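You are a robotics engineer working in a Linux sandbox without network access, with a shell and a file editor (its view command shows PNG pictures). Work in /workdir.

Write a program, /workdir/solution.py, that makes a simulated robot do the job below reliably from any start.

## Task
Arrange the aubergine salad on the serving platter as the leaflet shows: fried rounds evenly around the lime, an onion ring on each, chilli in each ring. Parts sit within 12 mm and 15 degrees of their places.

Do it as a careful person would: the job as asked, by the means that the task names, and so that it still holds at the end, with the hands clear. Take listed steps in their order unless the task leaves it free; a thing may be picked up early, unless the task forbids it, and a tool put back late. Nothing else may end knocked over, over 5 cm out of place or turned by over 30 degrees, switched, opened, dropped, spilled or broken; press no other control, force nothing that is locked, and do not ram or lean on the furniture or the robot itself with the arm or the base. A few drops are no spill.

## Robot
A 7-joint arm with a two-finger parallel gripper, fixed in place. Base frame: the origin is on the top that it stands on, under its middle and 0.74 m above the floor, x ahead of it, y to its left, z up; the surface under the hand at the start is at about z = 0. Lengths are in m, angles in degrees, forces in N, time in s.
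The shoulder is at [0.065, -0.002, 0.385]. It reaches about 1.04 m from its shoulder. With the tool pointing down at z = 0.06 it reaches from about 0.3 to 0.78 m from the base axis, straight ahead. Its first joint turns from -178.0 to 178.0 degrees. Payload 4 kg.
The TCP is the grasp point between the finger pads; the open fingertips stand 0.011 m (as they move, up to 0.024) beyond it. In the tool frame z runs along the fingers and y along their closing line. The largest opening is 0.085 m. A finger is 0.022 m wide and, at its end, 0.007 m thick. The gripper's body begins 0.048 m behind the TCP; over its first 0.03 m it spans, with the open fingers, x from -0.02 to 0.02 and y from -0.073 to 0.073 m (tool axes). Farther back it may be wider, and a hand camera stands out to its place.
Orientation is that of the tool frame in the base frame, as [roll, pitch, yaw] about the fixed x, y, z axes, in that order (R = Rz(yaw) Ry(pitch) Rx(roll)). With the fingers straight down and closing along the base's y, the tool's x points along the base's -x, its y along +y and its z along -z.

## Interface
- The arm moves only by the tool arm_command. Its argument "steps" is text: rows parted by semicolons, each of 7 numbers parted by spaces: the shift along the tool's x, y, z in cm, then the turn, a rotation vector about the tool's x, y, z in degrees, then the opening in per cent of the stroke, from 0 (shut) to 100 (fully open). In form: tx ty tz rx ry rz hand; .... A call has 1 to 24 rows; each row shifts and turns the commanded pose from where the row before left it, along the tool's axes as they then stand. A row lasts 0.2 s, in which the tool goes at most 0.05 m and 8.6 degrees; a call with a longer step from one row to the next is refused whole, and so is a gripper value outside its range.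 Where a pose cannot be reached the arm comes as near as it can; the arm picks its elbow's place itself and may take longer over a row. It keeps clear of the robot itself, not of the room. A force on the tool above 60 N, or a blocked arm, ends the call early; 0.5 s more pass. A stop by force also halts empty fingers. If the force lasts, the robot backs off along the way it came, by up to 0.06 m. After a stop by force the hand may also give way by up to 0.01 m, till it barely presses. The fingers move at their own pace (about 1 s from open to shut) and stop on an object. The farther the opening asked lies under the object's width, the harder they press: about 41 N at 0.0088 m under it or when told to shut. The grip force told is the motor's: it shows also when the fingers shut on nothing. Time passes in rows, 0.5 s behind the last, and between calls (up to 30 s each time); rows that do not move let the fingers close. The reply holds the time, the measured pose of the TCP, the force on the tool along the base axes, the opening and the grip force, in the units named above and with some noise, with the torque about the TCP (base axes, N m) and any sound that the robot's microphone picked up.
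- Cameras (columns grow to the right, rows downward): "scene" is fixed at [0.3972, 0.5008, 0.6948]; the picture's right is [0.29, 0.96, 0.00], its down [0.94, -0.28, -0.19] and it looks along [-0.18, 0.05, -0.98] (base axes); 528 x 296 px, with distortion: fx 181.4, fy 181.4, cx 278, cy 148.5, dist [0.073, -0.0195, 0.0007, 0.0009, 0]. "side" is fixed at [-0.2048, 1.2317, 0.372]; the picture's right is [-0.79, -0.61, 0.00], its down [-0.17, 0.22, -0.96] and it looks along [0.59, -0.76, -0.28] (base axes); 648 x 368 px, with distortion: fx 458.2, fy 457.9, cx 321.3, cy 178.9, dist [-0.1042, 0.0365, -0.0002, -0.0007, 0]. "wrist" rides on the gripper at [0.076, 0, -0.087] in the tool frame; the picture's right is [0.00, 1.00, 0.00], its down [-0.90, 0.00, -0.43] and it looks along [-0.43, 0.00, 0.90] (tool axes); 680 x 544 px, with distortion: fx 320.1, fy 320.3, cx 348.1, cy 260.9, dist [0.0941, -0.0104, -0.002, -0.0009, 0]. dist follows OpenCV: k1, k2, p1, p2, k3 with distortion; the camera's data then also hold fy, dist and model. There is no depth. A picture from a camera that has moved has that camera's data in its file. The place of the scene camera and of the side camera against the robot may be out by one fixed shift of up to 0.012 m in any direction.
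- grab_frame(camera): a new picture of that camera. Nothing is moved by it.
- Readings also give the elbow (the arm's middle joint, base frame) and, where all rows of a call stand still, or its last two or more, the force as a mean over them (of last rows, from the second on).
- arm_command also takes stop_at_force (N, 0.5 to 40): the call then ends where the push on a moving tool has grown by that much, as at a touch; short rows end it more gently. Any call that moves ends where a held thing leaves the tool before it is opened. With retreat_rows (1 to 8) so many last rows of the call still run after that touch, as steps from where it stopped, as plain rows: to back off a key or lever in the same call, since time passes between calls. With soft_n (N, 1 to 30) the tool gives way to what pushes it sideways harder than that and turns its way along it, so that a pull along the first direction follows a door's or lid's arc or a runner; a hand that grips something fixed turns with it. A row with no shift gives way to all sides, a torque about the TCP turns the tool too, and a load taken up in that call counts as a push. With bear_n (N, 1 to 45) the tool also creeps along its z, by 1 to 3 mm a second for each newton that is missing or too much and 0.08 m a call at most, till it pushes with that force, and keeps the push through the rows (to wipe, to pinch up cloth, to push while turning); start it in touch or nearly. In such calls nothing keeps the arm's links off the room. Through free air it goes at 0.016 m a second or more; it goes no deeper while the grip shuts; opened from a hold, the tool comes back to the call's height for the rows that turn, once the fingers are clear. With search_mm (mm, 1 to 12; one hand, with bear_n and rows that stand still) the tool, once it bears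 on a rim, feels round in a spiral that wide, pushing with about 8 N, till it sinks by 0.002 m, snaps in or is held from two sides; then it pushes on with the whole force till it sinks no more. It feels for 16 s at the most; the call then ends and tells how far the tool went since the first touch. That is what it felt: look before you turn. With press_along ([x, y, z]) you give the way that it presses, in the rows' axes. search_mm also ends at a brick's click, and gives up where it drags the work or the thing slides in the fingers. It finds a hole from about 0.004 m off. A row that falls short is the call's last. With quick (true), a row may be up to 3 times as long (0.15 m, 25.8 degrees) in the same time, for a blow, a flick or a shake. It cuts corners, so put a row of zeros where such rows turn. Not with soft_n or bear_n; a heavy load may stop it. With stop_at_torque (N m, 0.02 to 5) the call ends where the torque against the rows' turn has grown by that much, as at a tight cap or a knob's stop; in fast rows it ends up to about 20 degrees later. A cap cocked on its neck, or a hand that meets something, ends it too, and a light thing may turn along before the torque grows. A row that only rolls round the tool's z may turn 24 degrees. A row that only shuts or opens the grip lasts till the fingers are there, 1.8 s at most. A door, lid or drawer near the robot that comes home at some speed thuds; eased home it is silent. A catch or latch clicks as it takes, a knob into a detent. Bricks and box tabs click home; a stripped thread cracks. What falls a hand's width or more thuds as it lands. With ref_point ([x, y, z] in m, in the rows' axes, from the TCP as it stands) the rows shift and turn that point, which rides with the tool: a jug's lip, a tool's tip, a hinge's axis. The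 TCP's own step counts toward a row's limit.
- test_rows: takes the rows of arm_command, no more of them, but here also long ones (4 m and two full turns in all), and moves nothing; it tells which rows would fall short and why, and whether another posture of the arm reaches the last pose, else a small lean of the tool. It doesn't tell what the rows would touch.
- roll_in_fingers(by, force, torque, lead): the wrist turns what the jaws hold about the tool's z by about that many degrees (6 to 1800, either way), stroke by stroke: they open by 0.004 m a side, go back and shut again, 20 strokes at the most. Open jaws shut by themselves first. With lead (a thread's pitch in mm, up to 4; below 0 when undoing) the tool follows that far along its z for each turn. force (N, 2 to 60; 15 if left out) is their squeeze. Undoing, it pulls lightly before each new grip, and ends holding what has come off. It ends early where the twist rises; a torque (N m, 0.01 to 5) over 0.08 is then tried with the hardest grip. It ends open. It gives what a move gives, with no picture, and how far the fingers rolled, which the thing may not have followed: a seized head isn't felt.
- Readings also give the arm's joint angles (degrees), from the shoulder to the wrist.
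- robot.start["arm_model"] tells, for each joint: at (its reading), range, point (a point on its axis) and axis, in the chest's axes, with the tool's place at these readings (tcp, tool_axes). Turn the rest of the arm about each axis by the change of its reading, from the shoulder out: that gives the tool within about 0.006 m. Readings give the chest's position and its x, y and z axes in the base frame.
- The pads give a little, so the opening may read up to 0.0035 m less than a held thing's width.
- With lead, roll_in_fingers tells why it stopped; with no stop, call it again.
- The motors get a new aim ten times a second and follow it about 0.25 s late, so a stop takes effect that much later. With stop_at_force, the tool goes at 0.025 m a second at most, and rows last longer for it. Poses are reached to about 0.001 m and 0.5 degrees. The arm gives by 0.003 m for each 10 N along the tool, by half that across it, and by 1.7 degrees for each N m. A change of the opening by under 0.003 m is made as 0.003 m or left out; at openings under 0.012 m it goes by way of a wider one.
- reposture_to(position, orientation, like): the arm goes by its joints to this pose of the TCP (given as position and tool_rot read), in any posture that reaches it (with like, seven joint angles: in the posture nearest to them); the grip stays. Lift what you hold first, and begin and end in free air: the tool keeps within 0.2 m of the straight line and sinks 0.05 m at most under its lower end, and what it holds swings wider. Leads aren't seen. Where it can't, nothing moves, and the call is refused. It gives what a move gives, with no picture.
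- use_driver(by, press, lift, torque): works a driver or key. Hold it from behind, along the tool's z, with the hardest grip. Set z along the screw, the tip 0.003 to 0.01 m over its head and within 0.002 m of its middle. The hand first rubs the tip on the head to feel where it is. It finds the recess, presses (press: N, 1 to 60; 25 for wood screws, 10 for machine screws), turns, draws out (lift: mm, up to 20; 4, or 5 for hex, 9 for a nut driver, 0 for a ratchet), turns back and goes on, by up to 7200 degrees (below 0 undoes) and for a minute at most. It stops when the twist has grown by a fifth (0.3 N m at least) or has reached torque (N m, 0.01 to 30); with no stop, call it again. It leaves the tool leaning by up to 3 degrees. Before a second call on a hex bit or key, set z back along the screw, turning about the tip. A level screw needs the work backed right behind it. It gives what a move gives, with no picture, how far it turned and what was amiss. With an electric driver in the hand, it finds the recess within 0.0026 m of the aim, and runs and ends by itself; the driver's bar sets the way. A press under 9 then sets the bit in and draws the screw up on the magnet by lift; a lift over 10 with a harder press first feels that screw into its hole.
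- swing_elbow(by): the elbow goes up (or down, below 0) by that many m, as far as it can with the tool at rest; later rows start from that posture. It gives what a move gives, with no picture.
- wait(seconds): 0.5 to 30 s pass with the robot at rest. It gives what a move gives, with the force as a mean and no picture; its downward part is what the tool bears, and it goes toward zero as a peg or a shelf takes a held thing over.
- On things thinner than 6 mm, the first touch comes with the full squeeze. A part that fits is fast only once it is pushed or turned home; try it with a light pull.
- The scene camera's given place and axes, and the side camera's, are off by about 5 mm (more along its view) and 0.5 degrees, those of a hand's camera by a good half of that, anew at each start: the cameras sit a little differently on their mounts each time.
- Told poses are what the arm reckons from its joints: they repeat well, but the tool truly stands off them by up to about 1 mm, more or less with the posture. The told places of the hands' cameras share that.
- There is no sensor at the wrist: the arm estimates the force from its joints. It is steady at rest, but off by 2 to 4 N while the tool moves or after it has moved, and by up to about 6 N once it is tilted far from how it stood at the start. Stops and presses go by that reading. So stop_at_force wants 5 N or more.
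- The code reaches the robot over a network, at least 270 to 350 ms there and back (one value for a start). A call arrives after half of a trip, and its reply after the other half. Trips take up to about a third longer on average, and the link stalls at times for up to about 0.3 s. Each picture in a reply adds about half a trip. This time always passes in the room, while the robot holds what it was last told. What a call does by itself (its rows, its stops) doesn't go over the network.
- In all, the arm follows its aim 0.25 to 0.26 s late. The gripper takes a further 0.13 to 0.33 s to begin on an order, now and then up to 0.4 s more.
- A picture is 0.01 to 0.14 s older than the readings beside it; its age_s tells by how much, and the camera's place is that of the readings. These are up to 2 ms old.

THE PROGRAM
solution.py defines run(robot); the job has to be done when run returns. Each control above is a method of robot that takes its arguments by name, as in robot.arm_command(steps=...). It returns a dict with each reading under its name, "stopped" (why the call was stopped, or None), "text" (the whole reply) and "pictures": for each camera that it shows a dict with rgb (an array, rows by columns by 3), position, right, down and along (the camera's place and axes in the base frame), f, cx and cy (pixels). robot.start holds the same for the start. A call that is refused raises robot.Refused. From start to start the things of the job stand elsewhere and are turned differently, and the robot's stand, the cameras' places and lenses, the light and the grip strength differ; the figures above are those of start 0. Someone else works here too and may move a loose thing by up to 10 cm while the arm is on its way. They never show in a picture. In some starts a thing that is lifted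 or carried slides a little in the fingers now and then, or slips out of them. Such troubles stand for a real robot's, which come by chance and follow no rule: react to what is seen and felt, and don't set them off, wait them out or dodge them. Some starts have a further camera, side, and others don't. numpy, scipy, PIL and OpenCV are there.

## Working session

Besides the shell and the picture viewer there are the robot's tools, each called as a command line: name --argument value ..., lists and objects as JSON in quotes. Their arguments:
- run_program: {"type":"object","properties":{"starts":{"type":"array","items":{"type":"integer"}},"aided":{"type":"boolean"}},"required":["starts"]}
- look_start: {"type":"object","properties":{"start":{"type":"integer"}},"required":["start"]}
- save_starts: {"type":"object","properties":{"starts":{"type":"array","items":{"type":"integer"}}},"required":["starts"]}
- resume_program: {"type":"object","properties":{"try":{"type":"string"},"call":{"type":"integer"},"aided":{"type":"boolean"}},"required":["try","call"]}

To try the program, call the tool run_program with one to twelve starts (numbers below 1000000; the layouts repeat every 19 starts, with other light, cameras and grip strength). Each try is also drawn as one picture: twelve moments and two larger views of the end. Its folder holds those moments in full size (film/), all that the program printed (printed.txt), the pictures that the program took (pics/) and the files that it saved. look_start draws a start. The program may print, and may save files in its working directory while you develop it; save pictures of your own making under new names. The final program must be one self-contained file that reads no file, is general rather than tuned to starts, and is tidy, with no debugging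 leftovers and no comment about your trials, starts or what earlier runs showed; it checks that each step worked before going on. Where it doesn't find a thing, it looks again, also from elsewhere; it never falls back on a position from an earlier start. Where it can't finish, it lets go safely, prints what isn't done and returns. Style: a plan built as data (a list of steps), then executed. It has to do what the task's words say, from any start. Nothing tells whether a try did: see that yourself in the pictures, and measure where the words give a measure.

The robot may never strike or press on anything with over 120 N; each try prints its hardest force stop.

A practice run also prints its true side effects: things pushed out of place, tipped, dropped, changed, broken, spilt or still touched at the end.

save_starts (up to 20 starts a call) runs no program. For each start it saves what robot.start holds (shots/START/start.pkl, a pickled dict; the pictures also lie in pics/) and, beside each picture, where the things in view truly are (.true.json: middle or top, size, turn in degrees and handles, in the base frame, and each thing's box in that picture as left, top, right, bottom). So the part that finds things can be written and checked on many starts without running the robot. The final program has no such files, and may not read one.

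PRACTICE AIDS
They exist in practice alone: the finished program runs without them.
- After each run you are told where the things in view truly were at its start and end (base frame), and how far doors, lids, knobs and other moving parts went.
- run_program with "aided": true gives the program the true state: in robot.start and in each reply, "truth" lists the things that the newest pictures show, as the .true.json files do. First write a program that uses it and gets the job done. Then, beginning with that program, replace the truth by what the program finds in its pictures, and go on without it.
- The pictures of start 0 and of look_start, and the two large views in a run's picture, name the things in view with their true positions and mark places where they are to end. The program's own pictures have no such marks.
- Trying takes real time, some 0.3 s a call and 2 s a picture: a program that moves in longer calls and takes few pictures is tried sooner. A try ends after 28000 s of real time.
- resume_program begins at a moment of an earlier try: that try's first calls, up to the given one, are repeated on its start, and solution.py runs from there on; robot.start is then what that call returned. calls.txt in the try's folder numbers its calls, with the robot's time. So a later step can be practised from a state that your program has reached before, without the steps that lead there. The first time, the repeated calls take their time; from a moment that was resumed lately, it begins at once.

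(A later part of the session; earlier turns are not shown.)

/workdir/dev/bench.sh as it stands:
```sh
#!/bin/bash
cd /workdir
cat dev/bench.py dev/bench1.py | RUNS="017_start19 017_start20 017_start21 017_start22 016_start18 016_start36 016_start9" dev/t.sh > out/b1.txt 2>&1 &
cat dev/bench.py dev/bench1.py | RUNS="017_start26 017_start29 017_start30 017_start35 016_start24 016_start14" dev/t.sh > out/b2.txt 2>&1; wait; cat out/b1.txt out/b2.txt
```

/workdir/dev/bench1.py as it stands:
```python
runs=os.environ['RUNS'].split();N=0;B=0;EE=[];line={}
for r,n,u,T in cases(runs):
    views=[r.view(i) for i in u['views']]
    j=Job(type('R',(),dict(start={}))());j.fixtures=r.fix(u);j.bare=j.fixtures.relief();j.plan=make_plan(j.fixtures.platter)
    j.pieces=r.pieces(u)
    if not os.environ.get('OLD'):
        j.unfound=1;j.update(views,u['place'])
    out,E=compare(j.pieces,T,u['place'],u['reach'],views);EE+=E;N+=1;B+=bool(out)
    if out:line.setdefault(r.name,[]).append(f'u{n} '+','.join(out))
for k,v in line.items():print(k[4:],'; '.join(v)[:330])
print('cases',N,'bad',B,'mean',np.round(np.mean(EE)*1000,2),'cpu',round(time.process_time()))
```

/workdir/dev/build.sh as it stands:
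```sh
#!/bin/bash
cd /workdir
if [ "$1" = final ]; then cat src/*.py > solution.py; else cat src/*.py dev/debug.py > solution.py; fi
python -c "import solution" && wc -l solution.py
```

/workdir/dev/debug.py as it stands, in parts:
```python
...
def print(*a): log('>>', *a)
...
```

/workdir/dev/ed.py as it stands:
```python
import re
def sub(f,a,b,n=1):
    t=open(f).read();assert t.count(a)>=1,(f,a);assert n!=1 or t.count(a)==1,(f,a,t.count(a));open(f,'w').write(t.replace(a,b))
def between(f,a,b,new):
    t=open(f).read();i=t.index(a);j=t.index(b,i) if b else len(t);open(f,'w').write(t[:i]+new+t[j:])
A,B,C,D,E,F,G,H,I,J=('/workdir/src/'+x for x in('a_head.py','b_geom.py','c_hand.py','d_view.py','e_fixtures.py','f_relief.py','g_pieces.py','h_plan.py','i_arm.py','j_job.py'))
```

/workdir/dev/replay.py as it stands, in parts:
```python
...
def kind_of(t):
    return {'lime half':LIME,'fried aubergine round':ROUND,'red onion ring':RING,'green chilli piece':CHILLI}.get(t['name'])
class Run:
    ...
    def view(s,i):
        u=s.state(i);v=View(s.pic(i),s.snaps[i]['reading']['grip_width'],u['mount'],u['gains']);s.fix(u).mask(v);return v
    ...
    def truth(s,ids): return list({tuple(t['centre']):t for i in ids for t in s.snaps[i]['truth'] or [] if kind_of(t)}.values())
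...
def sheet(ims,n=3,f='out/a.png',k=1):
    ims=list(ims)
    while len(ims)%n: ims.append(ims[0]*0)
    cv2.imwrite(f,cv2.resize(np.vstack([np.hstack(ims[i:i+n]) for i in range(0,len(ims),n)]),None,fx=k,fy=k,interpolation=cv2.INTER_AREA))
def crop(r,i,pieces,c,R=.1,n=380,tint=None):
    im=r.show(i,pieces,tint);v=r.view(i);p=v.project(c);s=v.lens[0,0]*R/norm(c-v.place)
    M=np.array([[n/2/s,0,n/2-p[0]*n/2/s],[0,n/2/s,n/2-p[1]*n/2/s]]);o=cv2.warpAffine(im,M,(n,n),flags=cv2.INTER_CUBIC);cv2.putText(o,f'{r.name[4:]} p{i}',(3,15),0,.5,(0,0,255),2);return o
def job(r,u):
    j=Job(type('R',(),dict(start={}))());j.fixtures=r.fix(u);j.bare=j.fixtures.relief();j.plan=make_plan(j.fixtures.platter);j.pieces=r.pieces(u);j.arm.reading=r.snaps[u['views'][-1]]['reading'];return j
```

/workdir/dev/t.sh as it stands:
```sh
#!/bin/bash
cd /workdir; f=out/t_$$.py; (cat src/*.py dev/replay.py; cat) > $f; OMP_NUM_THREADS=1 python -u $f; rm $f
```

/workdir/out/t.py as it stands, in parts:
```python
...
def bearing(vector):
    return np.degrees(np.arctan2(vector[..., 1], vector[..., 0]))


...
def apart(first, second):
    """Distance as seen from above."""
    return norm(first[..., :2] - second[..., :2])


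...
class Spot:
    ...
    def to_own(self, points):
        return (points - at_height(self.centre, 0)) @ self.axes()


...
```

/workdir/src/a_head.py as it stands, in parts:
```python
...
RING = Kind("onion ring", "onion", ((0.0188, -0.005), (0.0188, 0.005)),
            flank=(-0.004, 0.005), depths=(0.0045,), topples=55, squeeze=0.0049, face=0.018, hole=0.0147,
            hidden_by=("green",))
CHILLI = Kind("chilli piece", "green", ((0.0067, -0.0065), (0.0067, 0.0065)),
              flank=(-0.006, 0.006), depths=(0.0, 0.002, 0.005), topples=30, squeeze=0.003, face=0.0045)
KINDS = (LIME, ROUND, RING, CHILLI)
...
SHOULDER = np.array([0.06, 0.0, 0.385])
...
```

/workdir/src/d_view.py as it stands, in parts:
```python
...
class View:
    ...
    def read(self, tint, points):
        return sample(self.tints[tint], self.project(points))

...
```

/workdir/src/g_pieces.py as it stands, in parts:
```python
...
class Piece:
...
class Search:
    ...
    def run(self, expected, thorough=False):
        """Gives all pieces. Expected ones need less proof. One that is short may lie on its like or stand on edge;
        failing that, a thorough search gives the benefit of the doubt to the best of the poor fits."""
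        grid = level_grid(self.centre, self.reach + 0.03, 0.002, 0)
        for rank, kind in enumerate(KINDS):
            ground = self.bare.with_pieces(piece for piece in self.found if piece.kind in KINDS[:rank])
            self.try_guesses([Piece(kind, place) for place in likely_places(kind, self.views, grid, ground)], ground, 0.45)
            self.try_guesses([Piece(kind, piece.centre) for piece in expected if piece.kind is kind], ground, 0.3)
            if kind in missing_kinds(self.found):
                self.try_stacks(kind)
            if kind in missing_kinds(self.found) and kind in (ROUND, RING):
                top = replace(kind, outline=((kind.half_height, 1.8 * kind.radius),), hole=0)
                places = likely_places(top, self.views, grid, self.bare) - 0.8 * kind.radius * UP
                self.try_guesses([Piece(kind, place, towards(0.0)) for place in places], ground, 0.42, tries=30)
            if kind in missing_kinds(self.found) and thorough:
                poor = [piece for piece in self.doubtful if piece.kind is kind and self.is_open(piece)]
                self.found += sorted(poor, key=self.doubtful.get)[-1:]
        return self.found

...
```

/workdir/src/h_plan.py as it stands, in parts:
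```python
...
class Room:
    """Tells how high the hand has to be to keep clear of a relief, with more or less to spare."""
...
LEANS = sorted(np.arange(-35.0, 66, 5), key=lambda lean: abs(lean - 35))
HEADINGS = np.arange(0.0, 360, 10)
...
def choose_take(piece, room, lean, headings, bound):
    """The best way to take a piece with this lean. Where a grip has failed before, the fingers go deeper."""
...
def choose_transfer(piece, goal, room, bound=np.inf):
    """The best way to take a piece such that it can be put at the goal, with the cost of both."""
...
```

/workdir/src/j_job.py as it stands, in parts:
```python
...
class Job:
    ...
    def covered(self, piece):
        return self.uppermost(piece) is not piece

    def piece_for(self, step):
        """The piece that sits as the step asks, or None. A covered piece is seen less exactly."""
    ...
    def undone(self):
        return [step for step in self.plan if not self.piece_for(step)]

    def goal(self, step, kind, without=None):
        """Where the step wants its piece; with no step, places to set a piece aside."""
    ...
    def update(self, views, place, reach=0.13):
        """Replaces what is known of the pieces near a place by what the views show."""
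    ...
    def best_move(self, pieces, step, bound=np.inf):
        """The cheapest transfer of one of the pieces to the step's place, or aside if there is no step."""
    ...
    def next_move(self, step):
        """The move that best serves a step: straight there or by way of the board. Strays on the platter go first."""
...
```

View /workdir/out/a.png

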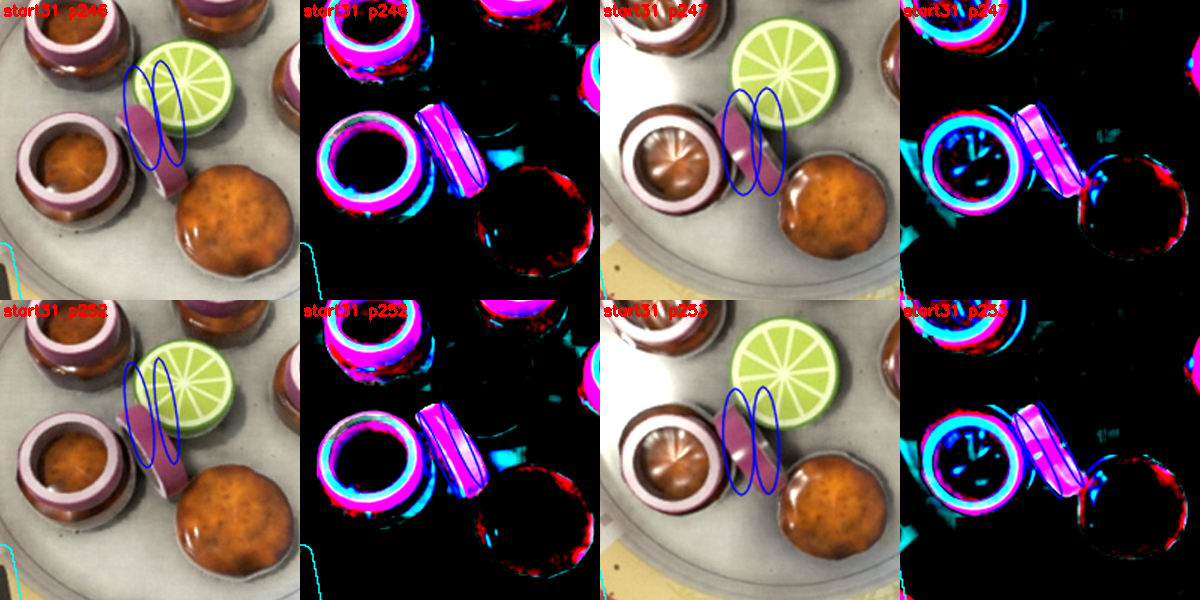

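```bash
cd /workdir && python - <<'P'
exec(open('dev/ed.py').read())
sub(G,'[Piece(kind, piece.centre) for piece in expected if piece.kind is kind]','[piece for piece in expected if piece.kind is kind]')
P
dev/t.sh <<'P'
r=Run('019_start31')
for n0 in (87,97,104,107):
  j=job(r,r.upd[n0])
  for n in range(n0+1,n0+3):
    u=r.upd[n]
    if u['reach']>.2: continue
    j.update([r.view(i) for i in u['views']],u['place'])
    T=[t for t in r.truth(u['views']) if kind_of(t) is RING and t['tilt']>20]
    print(n,[(np.round((p.centre-T[0]['centre'])*1000),int(p.tilt),T[0]['tilt']) for p in j.pieces if p.kind is RING and T and apart(p.centre,np.array(T[0]['centre']))<.025])
# first sighting
for n,u in enumerate(r.upd[:80]):
    T=[t for t in r.truth(u['views']) if kind_of(t) is RING and 80<t['tilt']<100]
    if T and u['reach']<.2:
        j=job(r,r.upd[n-1]);j.pieces=[p for p in j.pieces if not(p.kind is RING and apart(p.centre,np.array(T[0]['centre']))<.025)];j.update([r.view(i) for i in u['views']],u['place'])
        print('first',n,[(np.round((p.centre-T[0]['centre'])*1000),int(p.tilt),T[0]['tilt']) for p in j.pieces if p.kind is RING and T and apart(p.centre,np.array(T[0]['centre']))<.025]) if n%3==0 else 0
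def PP(j,p):return p and (p.kind.name[:5],np.round(j.fixtures.platter.to_own(p.centre)*1000).tolist(),int(p.tilt))
for name,n in (('019_start31',87),('019_start31',137),('019_start37',56)):
    r=Run(name);j=job(r,r.upd[n]);m=j.next_move(j.undone()[0]);print(name,n,PP(j,m.piece),m.cost,m.step)
    placed=[j.piece_for(s) for s in j.plan]
    for p in j.pieces:
        if p not in placed and apart(p.centre,j.fixtures.platter.centre)<.11:
            room=Room(j.bare,j.arm.pose,[]);H=HEADINGS+bearing(p.axis if p.tilt>1 else p.centre-SHOULDER)
            print('  ',PP(j,p),'r',apart(p.centre,SHOULDER),[(l,round(float(choose_take(p,room,l,H,np.inf).cost),1)) for l in sorted(LEANS) if choose_take(p,room,l,H,np.inf)],choose_transfer(p,j.goal(None,p.kind),room).cost)
            print('  ',[t for t in r.truth(r.upd[n]['views']) if apart(np.array(t['centre']),p.centre)<.01])
P
```

```text
88 [(array([-1.,  0.,  1.]), 90, 90)]
89 [(array([-1.,  0.,  1.]), 90, 90)]
98 [(array([-0.,  0.,  1.]), 90, 90)]
99 [(array([0., 1., 1.]), 90, 90)]
105 [(array([-0.,  0.,  1.]), 90, 90)]
106 [(array([0., 0., 1.]), 90, 90)]
108 [(array([-0.,  0.,  1.]), 90, 90)]
109 [(array([0., 0., 1.]), 90, 90)]
first 42 [(array([ 1., -1.,  1.]), 90, 90)]
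first 45 [(array([0., 1., 1.]), 90, 90)]
first 48 [(array([-0.,  0.,  1.]), 90, 90)]
first 51 [(array([-1.,  1.,  1.]), 90, 90)]
first 54 [(array([-1.,  1.,  1.]), 90, 90)]
first 57 [(array([0., 1., 1.]), 90, 90)]
first 60 [(array([-0., -0.,  1.]), 90, 90)]
first 63 [(array([-1.,  1.,  1.]), 90, 90)]
first 66 [(array([-1.,  1.,  1.]), 90, 90)]
first 69 [(array([-1.,  1.,  1.]), 90, 90)]
first 72 [(array([-1.,  1.,  1.]), 90, 90)]
first 75 [(array([-1.,  0.,  1.]), 90, 90)]
first 78 [(array([-0.,  0.,  1.]), 90, 90)]
019_start31 87 ('onion', [52.0, 14.0, 26.0], 0) 6.039302153403013 None
   ('onion', [22.0, 20.0, 25.0], 90) r 0.8059050261853529 [(np.float64(-35.0), 9.0), (np.float64(-30.0), 8.6), (np.float64(-25.0), 8.8), (np.float64(-20.0), 12.9), (np.float64(15.0), 17.7), (np.float64(20.0), 6.1), (np.float64(25.0), 3.6), (np.float64(30.0), 3.4), (np.float64(35.0), 3.8), (np.float64(40.0), 4.2), (np.float64(45.0), 4.6), (np.float64(50.0), 5.5), (np.float64(55.0), 6.5), (np.float64(60.0), 7.5), (np.float64(65.0), 8.5)] 8.218928155783733
   [{'name': 'red onion ring', 'centre': [0.778, 0.366, 0.024], 'size': [0.038, 0.037, 0.01], 'yaw': 60.0, 'tilt': 90, 'foot_top_z': [-0.002, 0.05]}]
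019_start31 137 None inf None
   ('chill', [68.0, -43.0, 15.0], 0) r 0.8520532179015528 [(np.float64(-35.0), 14.4), (np.float64(35.0), 7.8), (np.float64(40.0), 7.7), (np.float64(45.0), 8.3), (np.float64(50.0), 9.5), (np.float64(55.0), 10.9)] 10.44509308020692
   [{'name': 'green chilli piece', 'centre': [0.789, 0.443, 0.013], 'size': [0.014, 0.013, 0.013], 'yaw': 21.0, 'tilt': 178, 'foot_top_z': [0.006, 0.02]}]
019_start37 56 None inf None
   ('chill', [-86.0, 9.0, 17.0], 38) r 0.8404842741043734 [] inf
   [{'name': 'green chilli piece', 'centre': [0.754, 0.473, 0.016], 'size': [0.014, 0.013, 0.013], 'yaw': 58.0, 'tilt': 41, 'foot_top_z': [0.004, 0.027]}]
```

```bash
cd /workdir && dev/t.sh <<'P'
def PP(j,p):return p and (p.kind.name[:5],np.round(j.fixtures.platter.to_own(p.centre)*1000).tolist(),int(p.tilt))
ims=[]
for name,n,m in (('019_start31',137,136),('019_start37',56,55)):
    r=Run(name);j=job(r,r.upd[n])
    placed=[j.piece_for(s) for s in j.plan]
    p=[p for p in j.pieces if p not in placed and apart(p.centre,j.fixtures.platter.centre)<.11][0]
    for i in r.upd[m]['views']: ims.append(crop(r,i,[p],p.centre,.11,330))
    for q in j.pieces:
        if q is not p and apart(q.centre,p.centre)<.075:
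            k=job(r,r.upd[n]);k.pieces=[x for x in j.pieces if x is not p]
            print(name,PP(j,q),j.covered(q),j.best_move([q],None).cost,k.best_move([q],None).cost)
sheet(ims,4)
P
```

```text
019_start31 ('fried', [34.0, -46.0, 14.0], 0) False inf 5.102881134209032
019_start37 ('fried', [-56.0, 20.0, 14.0], 0) True inf 6.941670399140786
019_start37 ('onion', [-55.0, 20.0, 26.0], 0) False 3.5147654034329374 2.905479001687607
```

View /workdir/out/a.png

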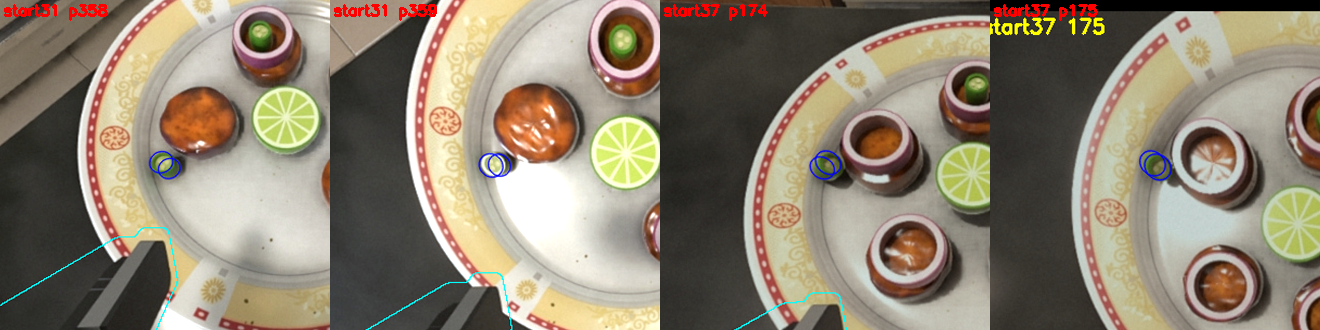

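```bash
cd /workdir && python - <<'P'
exec(open('dev/ed.py').read())
sub(A,'topples=30, squeeze=0.003,','topples=30, squeeze=0.0035,')
P
timeout 570 dev/bench.sh | cut -c1-260
```

```text
start19 u3 fried d6 dz-6 t0/16; u13 fried d5 dz-4 t37/33
start20 u7 fried d4 dz4 t21/24,MISS fried z7 t0
start21 u13 fried d10 dz-9 t0/27; u14 fried d10 dz-9 t0/27; u15 fried d10 dz-9 t0/27
start36 u11 fried d6 dz-6 t0/16; u36 MISS chill z7 t90
cases 74 bad 8 mean 1.6 cpu 151
start26 u28 fried d7 dz1 t0/0,fried d6 dz1 t0/0; u30 fried d6 dz1 t0/0,fried d6 dz1 t0/0; u31 fried d6 dz1 t0/0; u34 fried d6 dz1 t0/0,fried d6 dz1 t0/0
start29 u12 lime  d6 dz-3 t0/28,fried d6 dz6 t47/28; u13 lime  d4 dz-3 t0/28,fried d4 dz4 t46/28; u14 lime  d4 dz-3 t0/28,fried d5 dz5 t47/28; u18 lime  d6 dz-3 t0/27,fried d6 dz6 t47/27; u34 fried d8 dz2 t0/0
start35 u12 fried d7 dz1 t0/0
start24 u17 chill d3 dz2 t78/90; u19 chill d2 dz1 t63/90
cases 74 bad 12 mean 1.76 cpu 218
```

```bash
cd /workdir && dev/build.sh && df -h /workdir | tail -1 && du -sh runs
```

```text
1778 solution.py
/dev/vda        252G  7.9G   74G  10% /
6.4G	runs
```

run_program --starts '[38,39,40,41,42,43,44,45,46,47]'

```text
start 38: the program ran to its end; ended at 730 s after 325 calls; force stops 0; side effects: none; picture: runs/023_start38/film.png
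truly, at the start (base frame, m): serving platter middle [0.27, 0.749, 0.011], turned -85.0 degrees; lime half middle [0.481, 0.43, 0.011], turned -180.0 degrees; fried aubergine round middle [0.118, 0.574, 0.013], turned -178.0 degrees; red onion ring middle [0.388, 0.365, 0.017], turned 69.0 degrees; green chilli piece middle [0.086, 0.507, 0.007], turned -174.0 degrees; fried aubergine round middle [0.239, 0.473, 0.019], turned 36.0 degrees; red onion ring middle [0.315, 0.495, 0.017], turned 0.0 degrees; green chilli piece middle [0.259, 0.359, 0.019], turned 126.0 degrees; fried aubergine round middle [0.19, 0.556, 0.019], turned -24.0 degrees; red onion ring middle [0.385, 0.495, 0.017], turned 0.0 degrees; green chilli piece middle [0.242, 0.414, 0.019], turned -77.0 degrees; fried aubergine round middle [0.162, 0.481, 0.019], turned -71.0 degrees; red onion ring middle [0.321, 0.344, 0.017], turned 154.0 degrees; green chilli piece middle [0.108, 0.38, 0.007], turned -104.0 degrees; fried aubergine round middle [0.11, 0.299, 0.007], turned -178.0 degrees; red onion ring middle [0.306, 0.428, 0.017], turned 105.0 degrees
truly, at the end (base frame, m): serving platter middle [0.27, 0.749, 0.011], turned -85.0 degrees; lime half middle [0.269, 0.748, 0.017], turned 170.0 degrees; fried aubergine round middle [0.227, 0.714, 0.013], turned 58.0 degrees; red onion ring middle [0.291, 0.697, 0.026], turned 104.0 degrees; green chilli piece middle [0.283, 0.805, 0.027], turned -178.0 degrees; fried aubergine round middle [0.327, 0.754, 0.013], turned 16.0 degrees; red onion ring middle [0.328, 0.754, 0.026], turned 7.0 degrees; green chilli piece middle [0.218, 0.779, 0.027], turned 115.0 degrees; fried aubergine round middle [0.283, 0.805, 0.013], turned -26.0 degrees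; red onion ring middle [0.284, 0.805, 0.026], turned 17.0 degrees; green chilli piece middle [0.326, 0.755, 0.027], turned -74.0 degrees; fried aubergine round middle [0.222, 0.779, 0.013], turned -49.0 degrees; red onion ring middle [0.228, 0.715, 0.026], turned 159.0 degrees; green chilli piece middle [0.289, 0.698, 0.027], turned -147.0 degrees; fried aubergine round middle [0.29, 0.697, 0.013], turned 171.0 degrees; red onion ring middle [0.222, 0.779, 0.026], turned 122.0 degrees
>> The salad is arranged. END robot time 730.1 cpu 126 pics 104

start 39: the program ran to its end; ended at 795 s after 347 calls; force stops 0; side effects: none; picture: runs/023_start39/film.png
truly, at the start (base frame, m): serving platter middle [0.34, 0.8, 0.011], turned -90.0 degrees; lime half middle [0.406, 0.405, 0.023], turned 98.0 degrees; fried aubergine round middle [0.181, 0.627, 0.016], turned -63.0 degrees; red onion ring middle [0.309, 0.476, 0.017], turned 162.0 degrees; green chilli piece middle [0.046, 0.512, 0.007], turned 8.0 degrees; fried aubergine round middle [0.303, 0.389, 0.019], turned 176.0 degrees; red onion ring middle [0.256, 0.59, 0.017], turned -162.0 degrees; green chilli piece middle [0.077, 0.491, 0.007], turned 7.0 degrees; fried aubergine round middle [0.36, 0.617, 0.019], turned 66.0 degrees; red onion ring middle [0.564, 0.455, 0.005], turned 15.0 degrees; green chilli piece middle [0.42, 0.513, 0.019], turned -143.0 degrees; fried aubergine round middle [0.449, 0.616, 0.019], turned -134.0 degrees; red onion ring middle [0.12, 0.319, 0.005], turned 44.0 degrees; green chilli piece middle [0.145, 0.384, 0.007], turned 125.0 degrees; fried aubergine round middle [0.135, 0.544, 0.007], turned 107.0 degrees; red onion ring middle [0.209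, 0.412, 0.017], turned 95.0 degrees
truly, at the end (base frame, m): serving platter middle [0.34, 0.8, 0.011], turned -90.0 degrees; lime half middle [0.34, 0.802, 0.017], turned -172.0 degrees; fried aubergine round middle [0.294, 0.769, 0.013], turned 179.0 degrees; red onion ring middle [0.294, 0.834, 0.026], turned 175.0 degrees; green chilli piece middle [0.356, 0.857, 0.027], turned -25.0 degrees; fried aubergine round middle [0.356, 0.748, 0.013], turned -161.0 degrees; red onion ring middle [0.358, 0.855, 0.026], turned -164.0 degrees; green chilli piece middle [0.293, 0.835, 0.027], turned 4.0 degrees; fried aubergine round middle [0.397, 0.801, 0.013], turned 49.0 degrees; red onion ring middle [0.398, 0.801, 0.026], turned 39.0 degrees; green chilli piece middle [0.397, 0.802, 0.027], turned -131.0 degrees; fried aubergine round middle [0.357, 0.854, 0.013], turned -121.0 degrees; red onion ring middle [0.294, 0.768, 0.026], turned 30.0 degrees; green chilli piece middle [0.355, 0.749, 0.027], turned 110.0 degrees; fried aubergine round middle [0.293, 0.834, 0.013], turned 129.0 degrees; red onion ring middle [0.357, 0.748, 0.026], turned 96.0 degrees
>> The salad is arranged. END robot time 795.2 cpu 138 pics 112

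start 40: the program ran to its end; ended at 829 s after 348 calls; force stops 0; side effects: none; picture: runs/023_start40/film.png
truly, at the start (base frame, m): serving platter middle [0.761, 0.368, 0.011], turned -135.0 degrees; lime half middle [0.622, -0.042, 0.011], turned -64.0 degrees; fried aubergine round middle [0.556, 0.309, 0.019], turned -45.0 degrees; red onion ring middle [0.419, 0.293, 0.005], turned -123.0 degrees; green chilli piece middle [0.595, 0.276, 0.019], turned -34.0 degrees; fried aubergine round middle [0.512, 0.357, 0.007], turned -122.0 degrees; red onion ring middle [0.712, -0.02, 0.005], turned -121.0 degrees; green chilli piece middle [0.539, 0.083, 0.019], turned -62.0 degrees; fried aubergine round middle [0.685, 0.19, 0.019], turned -159.0 degrees; red onion ring middle [0.563, 0.217, 0.017], turned 29.0 degrees; green chilli piece middle [0.665, 0.03, 0.007], turned 8.0 degrees; fried aubergine round middle [0.588, 0.152, 0.019], turned 141.0 degrees; red onion ring middle [0.462, 0.197, 0.017], turned 118.0 degrees; green chilli piece middle [0.518, 0.147, 0.019], turned 21.0 degrees; fried aubergine round middle [0.509, 0.262, 0.019], turned -121.0 degrees; red onion ring middle [0.403, 0.115, 0.012], turned 174.0 degrees
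truly, at the end (base frame, m): serving platter middle [0.761, 0.368, 0.011], turned -135.0 degrees; lime half middle [0.761, 0.368, 0.017], turned -33.0 degrees; fried aubergine round middle [0.753, 0.424, 0.013], turned -5.0 degrees; red onion ring middle [0.754, 0.424, 0.026], turned -131.0 degrees; green chilli piece middle [0.753, 0.427, 0.027], turned -37.0 degrees; fried aubergine round middle [0.734, 0.319, 0.013], turned -46.0 degrees; red onion ring middle [0.706, 0.377, 0.026], turned -118.0 degrees; green chilli piece middle [0.801, 0.33, 0.027], turned -47.0 degrees; fried aubergine round middle [0.812, 0.393, 0.013], turned -148.0 degrees; red onion ring middle [0.813, 0.394, 0.026], turned 32.0 degrees; green chilli piece middle [0.812, 0.395, 0.027], turned 41.0 degrees; fried aubergine round middle [0.801, 0.328, 0.013], turned 127.0 degrees; red onion ring middle [0.802, 0.328, 0.026], turned 115.0 degrees; green chilli piece middle [0.706, 0.38, 0.027], turned 22.0 degrees; fried aubergine round middle [0.707, 0.377, 0.013], turned -140.0 degrees; red onion ring middle [0.735, 0.319, 0.026], turned 166.0 degrees
>> The salad is arranged. END robot time 828.9 cpu 145 pics 112

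start 41: the program ran to its end; ended at 1106 s after 489 calls; force stops 0; side effects: none; picture: runs/023_start41/film.png
truly, at the start (base frame, m): serving platter middle [0.77, 0.299, 0.011], turned -141.0 degrees; lime half middle [0.565, -0.015, 0.023], turned -64.0 degrees; fried aubergine round middle [0.361, 0.171, 0.007], turned -46.0 degrees; red onion ring middle [0.654, 0.056, 0.017], turned 157.0 degrees; green chilli piece middle [0.637, 0.121, 0.019], turned -97.0 degrees; fried aubergine round middle [0.418, 0.236, 0.007], turned -63.0 degrees; red onion ring middle [0.47, 0.134, 0.017], turned -103.0 degrees; green chilli piece middle [0.625, -0.077, 0.007], turned -152.0 degrees; fried aubergine round middle [0.329, 0.111, 0.009], turned 46.0 degrees; red onion ring middle [0.597, 0.195, 0.017], turned 33.0 degrees; green chilli piece middle [0.397, 0.145, 0.007], turned 47.0 degrees; fried aubergine round middle [0.512, 0.321, 0.007], turned 65.0 degrees; red onion ring middle [0.484, 0.051, 0.017], turned -24.0 degrees; green chilli piece middle [0.67, 0.135, 0.019], turned 177.0 degrees; fried aubergine round middle [0.509, 0.191, 0.019], turned -121.0 degrees; red onion ring middle [0.561, 0.139, 0.017], turned -44.0 degrees
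truly, at the end (base frame, m): serving platter middle [0.77, 0.299, 0.011], turned -141.0 degrees; lime half middle [0.771, 0.299, 0.017], turned -40.0 degrees; fried aubergine round middle [0.719, 0.313, 0.013], turned -70.0 degrees; red onion ring middle [0.825, 0.318, 0.026], turned 171.0 degrees; green chilli piece middle [0.769, 0.356, 0.027], turned -79.0 degrees; fried aubergine round middle [0.807, 0.254, 0.013], turned -99.0 degrees; red onion ring middle [0.719, 0.313, 0.026], turned -105.0 degrees; green chilli piece middle [0.808, 0.254, 0.027], turned -122.0 degrees; fried aubergine round middle [0.739, 0.253, 0.013], turned 14.0 degrees; red onion ring middle [0.77, 0.355, 0.026], turned 39.0 degrees; green chilli piece middle [0.741, 0.253, 0.027], turned 134.0 degrees; fried aubergine round middle [0.825, 0.319, 0.013], turned 53.0 degrees; red onion ring middle [0.74, 0.252, 0.026], turned -3.0 degrees; green chilli piece middle [0.825, 0.319, 0.027], turned -171.0 degrees; fried aubergine round middle [0.769, 0.357, 0.013], turned -99.0 degrees; red onion ring middle [0.808, 0.252, 0.026], turned -41.0 degrees
the piece isn't where it was. the piece didn't come up. the piece didn't come up. the piece isn't where it was. the piece isn't where it was. the piece isn't where it was. the piece isn't where it was. the piece isn't where it was. the piece isn't where it was. >> The salad is arranged. END robot time 1106.0 cpu 215 pics 166

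start 42: the program ran to its end; ended at 787 s after 339 calls; force stops 0; side effects: none; picture: runs/023_start42/film.png
truly, at the start (base frame, m): serving platter middle [0.769, 0.28, 0.011], turned -136.0 degrees; lime half middle [0.672, 0.134, 0.023], turned -35.0 degrees; fried aubergine round middle [0.556, 0.23, 0.019], turned -44.0 degrees; red onion ring middle [0.304, 0.179, 0.005], turned -23.0 degrees; green chilli piece middle [0.639, -0.052, 0.007], turned -134.0 degrees; fried aubergine round middle [0.596, 0.177, 0.019], turned 137.0 degrees; red onion ring middle [0.413, 0.286, 0.005], turned -156.0 degrees; green chilli piece middle [0.441, 0.092, 0.019], turned 147.0 degrees; fried aubergine round middle [0.718, 0.084, 0.019], turned -22.0 degrees; red onion ring middle [0.706, -0.111, 0.005], turned -14.0 degrees; green chilli piece middle [0.621, -0.112, 0.007], turned -38.0 degrees; fried aubergine round middle [0.498, 0.193, 0.019], turned -22.0 degrees; red onion ring middle [0.418, 0.004, 0.005], turned 158.0 degrees; green chilli piece middle [0.648, 0.038, 0.019], turned -45.0 degrees; fried aubergine round middle [0.533, 0.33, 0.007], turned 66.0 degrees; red onion ring middle [0.532, 0.102, 0.017], turned 82.0 degrees
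truly, at the end (base frame, m): serving platter middle [0.769, 0.28, 0.011], turned -136.0 degrees; lime half middle [0.77, 0.279, 0.017], turned -25.0 degrees; fried aubergine round middle [0.744, 0.231, 0.013], turned -15.0 degrees; red onion ring middle [0.744, 0.231, 0.026], turned -42.0 degrees; green chilli piece middle [0.713, 0.289, 0.027], turned -48.0 degrees; fried aubergine round middle [0.762, 0.338, 0.013], turned -165.0 degrees; red onion ring middle [0.763, 0.339, 0.026], turned -169.0 degrees; green chilli piece middle [0.745, 0.233, 0.027], turned 158.0 degrees; fried aubergine round middle [0.821, 0.304, 0.013], turned -8.0 degrees; red onion ring middle [0.821, 0.305, 0.026], turned 20.0 degrees; green chilli piece middle [0.81, 0.241, 0.027], turned -16.0 degrees; fried aubergine round middle [0.716, 0.29, 0.013], turned -61.0 degrees; red onion ring middle [0.716, 0.289, 0.026], turned 162.0 degrees; green chilli piece middle [0.822, 0.308, 0.027], turned -22.0 degrees; fried aubergine round middle [0.809, 0.24, 0.013], turned 30.0 degrees; red onion ring middle [0.809, 0.24, 0.026], turned 90.0 degrees
the piece isn't where it was. >> The salad is arranged. END robot time 786.7 cpu 144 pics 110

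start 43: the program ran to its end; ended at 933 s after 400 calls; force stops 0; side effects: none; picture: runs/023_start43/film.png
truly, at the start (base frame, m): serving platter middle [0.323, 0.788, 0.011], turned -90.0 degrees; lime half middle [0.517, 0.444, 0.011], turned 57.0 degrees; fried aubergine round middle [0.146, 0.596, 0.007], turned 101.0 degrees; red onion ring middle [0.44, 0.531, 0.017], turned 178.0 degrees; green chilli piece middle [0.025, 0.632, 0.007], turned 172.0 degrees; fried aubergine round middle [0.166, 0.388, 0.007], turned -30.0 degrees; red onion ring middle [0.387, 0.477, 0.017], turned -177.0 degrees; green chilli piece middle [0.367, 0.371, 0.007], turned -1.0 degrees; fried aubergine round middle [0.32, 0.607, 0.019], turned -163.0 degrees; red onion ring middle [0.443, 0.407, 0.017], turned -113.0 degrees; green chilli piece middle [0.603, 0.478, 0.007], turned 132.0 degrees; fried aubergine round middle [0.435, 0.611, 0.019], turned -147.0 degrees; red onion ring middle [0.29, 0.415, 0.017], turned -167.0 degrees; green chilli piece middle [0.222, 0.382, 0.019], turned -9.0 degrees; fried aubergine round middle [0.225, 0.515, 0.019], turned -80.0 degrees; red onion ring middle [0.199, 0.313, 0.009], turned 47.0 degrees
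truly, at the end (base frame, m): serving platter middle [0.323, 0.788, 0.011], turned -90.0 degrees; lime half middle [0.322, 0.788, 0.017], turned 85.0 degrees; fried aubergine round middle [0.34, 0.736, 0.013], turned 148.0 degrees; red onion ring middle [0.339, 0.842, 0.026], turned -166.0 degrees; green chilli piece middle [0.275, 0.824, 0.027], turned 141.0 degrees; fried aubergine round middle [0.277, 0.756, 0.013], turned -3.0 degrees; red onion ring middle [0.38, 0.788, 0.026], turned 166.0 degrees; fried aubergine round middle [0.379, 0.788, 0.013], turned 177.0 degrees; red onion ring middle [0.34, 0.736, 0.026], turned -102.0 degrees; fried aubergine round middle [0.339, 0.842, 0.013], turned -134.0 degrees; red onion ring middle [0.277, 0.824, 0.026], turned -152.0 degrees; green chilli piece middle [0.339, 0.736, 0.027], turned -13.0 degrees; fried aubergine round middle [0.277, 0.822, 0.013], turned -56.0 degrees; red onion ring middle [0.278, 0.757, 0.026], turned 38.0 degrees; green chilli piece middle [0.379, 0.788, 0.027], turned 89.0 degrees; cane mat middle [0.197, 0.287, 0.008], turned 2.0 degrees
the platter isn't where it was. >> The salad is arranged. END robot time 932.4 cpu 168 pics 131

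start 44: the program ran to its end; ended at 761 s after 324 calls; force stops 0; side effects: none; picture: runs/023_start44/film.png
truly, at the start (base frame, m): serving platter middle [0.78, 0.373, 0.011], turned -137.0 degrees; lime half middle [0.661, 0.007, 0.011], turned 53.0 degrees; fried aubergine round middle [0.474, 0.226, 0.019], turned -151.0 degrees; red onion ring middle [0.722, -0.066, 0.005], turned -53.0 degrees; green chilli piece middle [0.502, 0.381, 0.007], turned -173.0 degrees; fried aubergine round middle [0.605, 0.259, 0.019], turned 26.0 degrees; red onion ring middle [0.53, 0.159, 0.017], turned -74.0 degrees; green chilli piece middle [0.451, 0.157, 0.019], turned -94.0 degrees; fried aubergine round middle [0.69, 0.205, 0.019], turned -33.0 degrees; red onion ring middle [0.634, 0.111, 0.017], turned 61.0 degrees; green chilli piece middle [0.54, 0.03, 0.019], turned -5.0 degrees; fried aubergine round middle [0.5, 0.063, 0.019], turned -126.0 degrees; red onion ring middle [0.41, 0.37, 0.005], turned -34.0 degrees; green chilli piece middle [0.534, -0.022, 0.007], turned -44.0 degrees; fried aubergine round middle [0.337, 0.21, 0.007], turned -132.0 degrees; red onion ring middle [0.536, 0.427, 0.005], turned 31.0 degrees
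truly, at the end (base frame, m): serving platter middle [0.78, 0.373, 0.011], turned -137.0 degrees; lime half middle [0.781, 0.374, 0.017], turned 80.0 degrees; fried aubergine round middle [0.818, 0.332, 0.013], turned -176.0 degrees; red onion ring middle [0.83, 0.399, 0.026], turned -19.0 degrees; green chilli piece middle [0.83, 0.401, 0.027], turned 167.0 degrees; fried aubergine round middle [0.774, 0.43, 0.013], turned 52.0 degrees; red onion ring middle [0.753, 0.324, 0.026], turned -68.0 degrees; green chilli piece middle [0.776, 0.429, 0.027], turned -77.0 degrees; fried aubergine round middle [0.83, 0.399, 0.013], turned -24.0 degrees; red onion ring middle [0.819, 0.331, 0.026], turned 73.0 degrees; green chilli piece middle [0.817, 0.33, 0.027], turned 64.0 degrees; fried aubergine round middle [0.724, 0.384, 0.013], turned -72.0 degrees; red onion ring middle [0.724, 0.385, 0.026], turned -50.0 degrees; green chilli piece middle [0.753, 0.323, 0.027], turned -178.0 degrees; fried aubergine round middle [0.753, 0.324, 0.013], turned -134.0 degrees; red onion ring middle [0.775, 0.43, 0.026], turned 22.0 degrees
>> The salad is arranged. END robot time 761.2 cpu 143 pics 104

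start 45: the program ran to its end; ended at 758 s after 326 calls; force stops 0; side effects: none; picture: runs/023_start45/film.png
truly, at the start (base frame, m): serving platter middle [0.817, 0.333, 0.011], turned 138.0 degrees; lime half middle [0.631, -0.051, 0.015], turned -34.0 degrees; fried aubergine round middle [0.448, 0.1, 0.019], turned 124.0 degrees; red onion ring middle [0.655, 0.097, 0.017], turned -13.0 degrees; green chilli piece middle [0.537, 0.073, 0.019], turned -103.0 degrees; fried aubergine round middle [0.653, 0.25, 0.019], turned 34.0 degrees; red onion ring middle [0.457, 0.272, 0.005], turned -46.0 degrees; green chilli piece middle [0.717, -0.124, 0.007], turned 137.0 degrees; fried aubergine round middle [0.69, 0.174, 0.019], turned 97.0 degrees; red onion ring middle [0.607, 0.299, 0.017], turned -107.0 degrees; green chilli piece middle [0.659, 0.398, 0.007], turned -114.0 degrees; fried aubergine round middle [0.74, 0.124, 0.019], turned 168.0 degrees; red onion ring middle [0.374, 0.069, 0.009], turned 79.0 degrees; green chilli piece middle [0.448, 0.019, 0.007], turned 70.0 degrees; fried aubergine round middle [0.384, 0.186, 0.007], turned 118.0 degrees; red onion ring middle [0.595, 0.147, 0.017], turned -3.0 degrees
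truly, at the end (base frame, m): serving platter middle [0.817, 0.333, 0.011], turned 138.0 degrees; lime half middle [0.814, 0.333, 0.017], turned 31.0 degrees; fried aubergine round middle [0.766, 0.357, 0.013], turned 116.0 degrees; red onion ring middle [0.873, 0.347, 0.026], turned 0.0 degrees; green chilli piece middle [0.767, 0.359, 0.027], turned -75.0 degrees; fried aubergine round middle [0.846, 0.284, 0.013], turned 1.0 degrees; red onion ring middle [0.767, 0.357, 0.026], turned -52.0 degrees; green chilli piece middle [0.846, 0.286, 0.027], turned 162.0 degrees; fried aubergine round middle [0.822, 0.389, 0.013], turned 116.0 degrees; red onion ring middle [0.823, 0.389, 0.026], turned -110.0 degrees; green chilli piece middle [0.874, 0.345, 0.027], turned -116.0 degrees; fried aubergine round middle [0.871, 0.345, 0.013], turned -179.0 degrees; red onion ring middle [0.779, 0.291, 0.026], turned 8.0 degrees; green chilli piece middle [0.778, 0.292, 0.027], turned 107.0 degrees; fried aubergine round middle [0.779, 0.292, 0.013], turned 141.0 degrees; red onion ring middle [0.847, 0.284, 0.026], turned 2.0 degrees
>> The salad is arranged. END robot time 757.5 cpu 141 pics 104

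start 46: the program ran to its end; ended at 911 s after 398 calls; force stops 0; side effects: none; picture: runs/023_start46/film.png
truly, at the start (base frame, m): serving platter middle [0.792, 0.344, 0.011], turned -132.0 degrees; lime half middle [0.61, 0.135, 0.023], turned 139.0 degrees; fried aubergine round middle [0.368, 0.166, 0.007], turned -97.0 degrees; red onion ring middle [0.411, 0.26, 0.005], turned -31.0 degrees; green chilli piece middle [0.655, 0.037, 0.019], turned 146.0 degrees; fried aubergine round middle [0.757, 0.126, 0.019], turned -70.0 degrees; red onion ring middle [0.455, 0.045, 0.005], turned 172.0 degrees; green chilli piece middle [0.623, 0.183, 0.019], turned -58.0 degrees; fried aubergine round middle [0.69, 0.174, 0.019], turned 97.0 degrees; red onion ring middle [0.728, -0.118, 0.005], turned 39.0 degrees; green chilli piece middle [0.769, -0.074, 0.007], turned -18.0 degrees; fried aubergine round middle [0.503, 0.168, 0.019], turned -139.0 degrees; red onion ring middle [0.541, 0.402, 0.005], turned 21.0 degrees; green chilli piece middle [0.511, 0.002, 0.007], turned -174.0 degrees; fried aubergine round middle [0.563, 0.239, 0.019], turned -42.0 degrees; red onion ring middle [0.613, 0.28, 0.017], turned 32.0 degrees
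truly, at the end (base frame, m): serving platter middle [0.792, 0.344, 0.011], turned -132.0 degrees; lime half middle [0.793, 0.345, 0.017], turned 150.0 degrees; fried aubergine round middle [0.738, 0.351, 0.013], turned -97.0 degrees; red onion ring middle [0.77, 0.294, 0.026], turned -48.0 degrees; green chilli piece middle [0.836, 0.307, 0.027], turned 169.0 degrees; fried aubergine round middle [0.842, 0.372, 0.013], turned -54.0 degrees; red onion ring middle [0.738, 0.351, 0.026], turned 165.0 degrees; green chilli piece middle [0.782, 0.402, 0.027], turned -34.0 degrees; fried aubergine round middle [0.835, 0.306, 0.013], turned 82.0 degrees; red onion ring middle [0.842, 0.373, 0.026], turned 73.0 degrees; fried aubergine round middle [0.77, 0.294, 0.013], turned -118.0 degrees; red onion ring middle [0.782, 0.401, 0.026], turned 10.0 degrees; green chilli piece middle [0.77, 0.291, 0.027], turned 44.0 degrees; fried aubergine round middle [0.782, 0.4, 0.013], turned -8.0 degrees; red onion ring middle [0.836, 0.306, 0.026], turned 25.0 degrees; green chilli piece middle [0.737, 0.353, 0.027], turned -65.0 degrees
>> The salad is arranged. END robot time 911.3 cpu 153 pics 128

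start 47: the program ran to its end; ended at 872 s after 341 calls; force stops 0; side effects: none; picture: runs/023_start47/film.png
truly, at the start (base frame, m): serving platter middle [0.796, 0.358, 0.011], turned -125.0 degrees; lime half middle [0.6, -0.015, 0.023], turned -45.0 degrees; fried aubergine round middle [0.591, 0.273, 0.019], turned -45.0 degrees; red onion ring middle [0.453, 0.041, 0.005], turned -56.0 degrees; green chilli piece middle [0.412, 0.067, 0.011], turned 98.0 degrees; fried aubergine round middle [0.682, -0.002, 0.015], turned -110.0 degrees; red onion ring middle [0.446, 0.355, 0.005], turned -163.0 degrees; green chilli piece middle [0.542, -0.005, 0.019], turned 55.0 degrees; fried aubergine round middle [0.661, -0.081, 0.007], turned 43.0 degrees; red onion ring middle [0.712, 0.182, 0.017], turned -15.0 degrees; green chilli piece middle [0.611, 0.222, 0.019], turned 75.0 degrees; fried aubergine round middle [0.641, 0.12, 0.019], turned -136.0 degrees; red onion ring middle [0.525, 0.474, 0.005], turned 21.0 degrees; green chilli piece middle [0.381, 0.22, 0.007], turned 50.0 degrees; fried aubergine round middle [0.502, 0.103, 0.019], turned -132.0 degrees; red onion ring middle [0.578, 0.073, 0.017], turned -89.0 degrees
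truly, at the end (base frame, m): serving platter middle [0.796, 0.358, 0.011], turned -125.0 degrees; lime half middle [0.796, 0.359, 0.017], turned 2.0 degrees; fried aubergine round middle [0.779, 0.305, 0.013], turned -40.0 degrees; red onion ring middle [0.78, 0.305, 0.026], turned -50.0 degrees; fried aubergine round middle [0.842, 0.392, 0.013], turned -46.0 degrees; red onion ring middle [0.844, 0.324, 0.026], turned 175.0 degrees; green chilli piece middle [0.779, 0.414, 0.027], turned 155.0 degrees; fried aubergine round middle [0.843, 0.325, 0.013], turned 65.0 degrees; red onion ring middle [0.843, 0.391, 0.026], turned -7.0 degrees; green chilli piece middle [0.842, 0.394, 0.027], turned 79.0 degrees; fried aubergine round middle [0.779, 0.412, 0.013], turned -87.0 degrees; red onion ring middle [0.741, 0.357, 0.026], turned 2.0 degrees; green chilli piece middle [0.779, 0.307, 0.027], turned 35.0 degrees; fried aubergine round middle [0.741, 0.358, 0.013], turned -138.0 degrees; red onion ring middle [0.78, 0.413, 0.026], turned -69.0 degrees; green chilli piece middle [0.844, 0.326, 0.027], turned -56.0 degrees
>> The salad is arranged. END robot time 872.0 cpu 209 pics 112
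```

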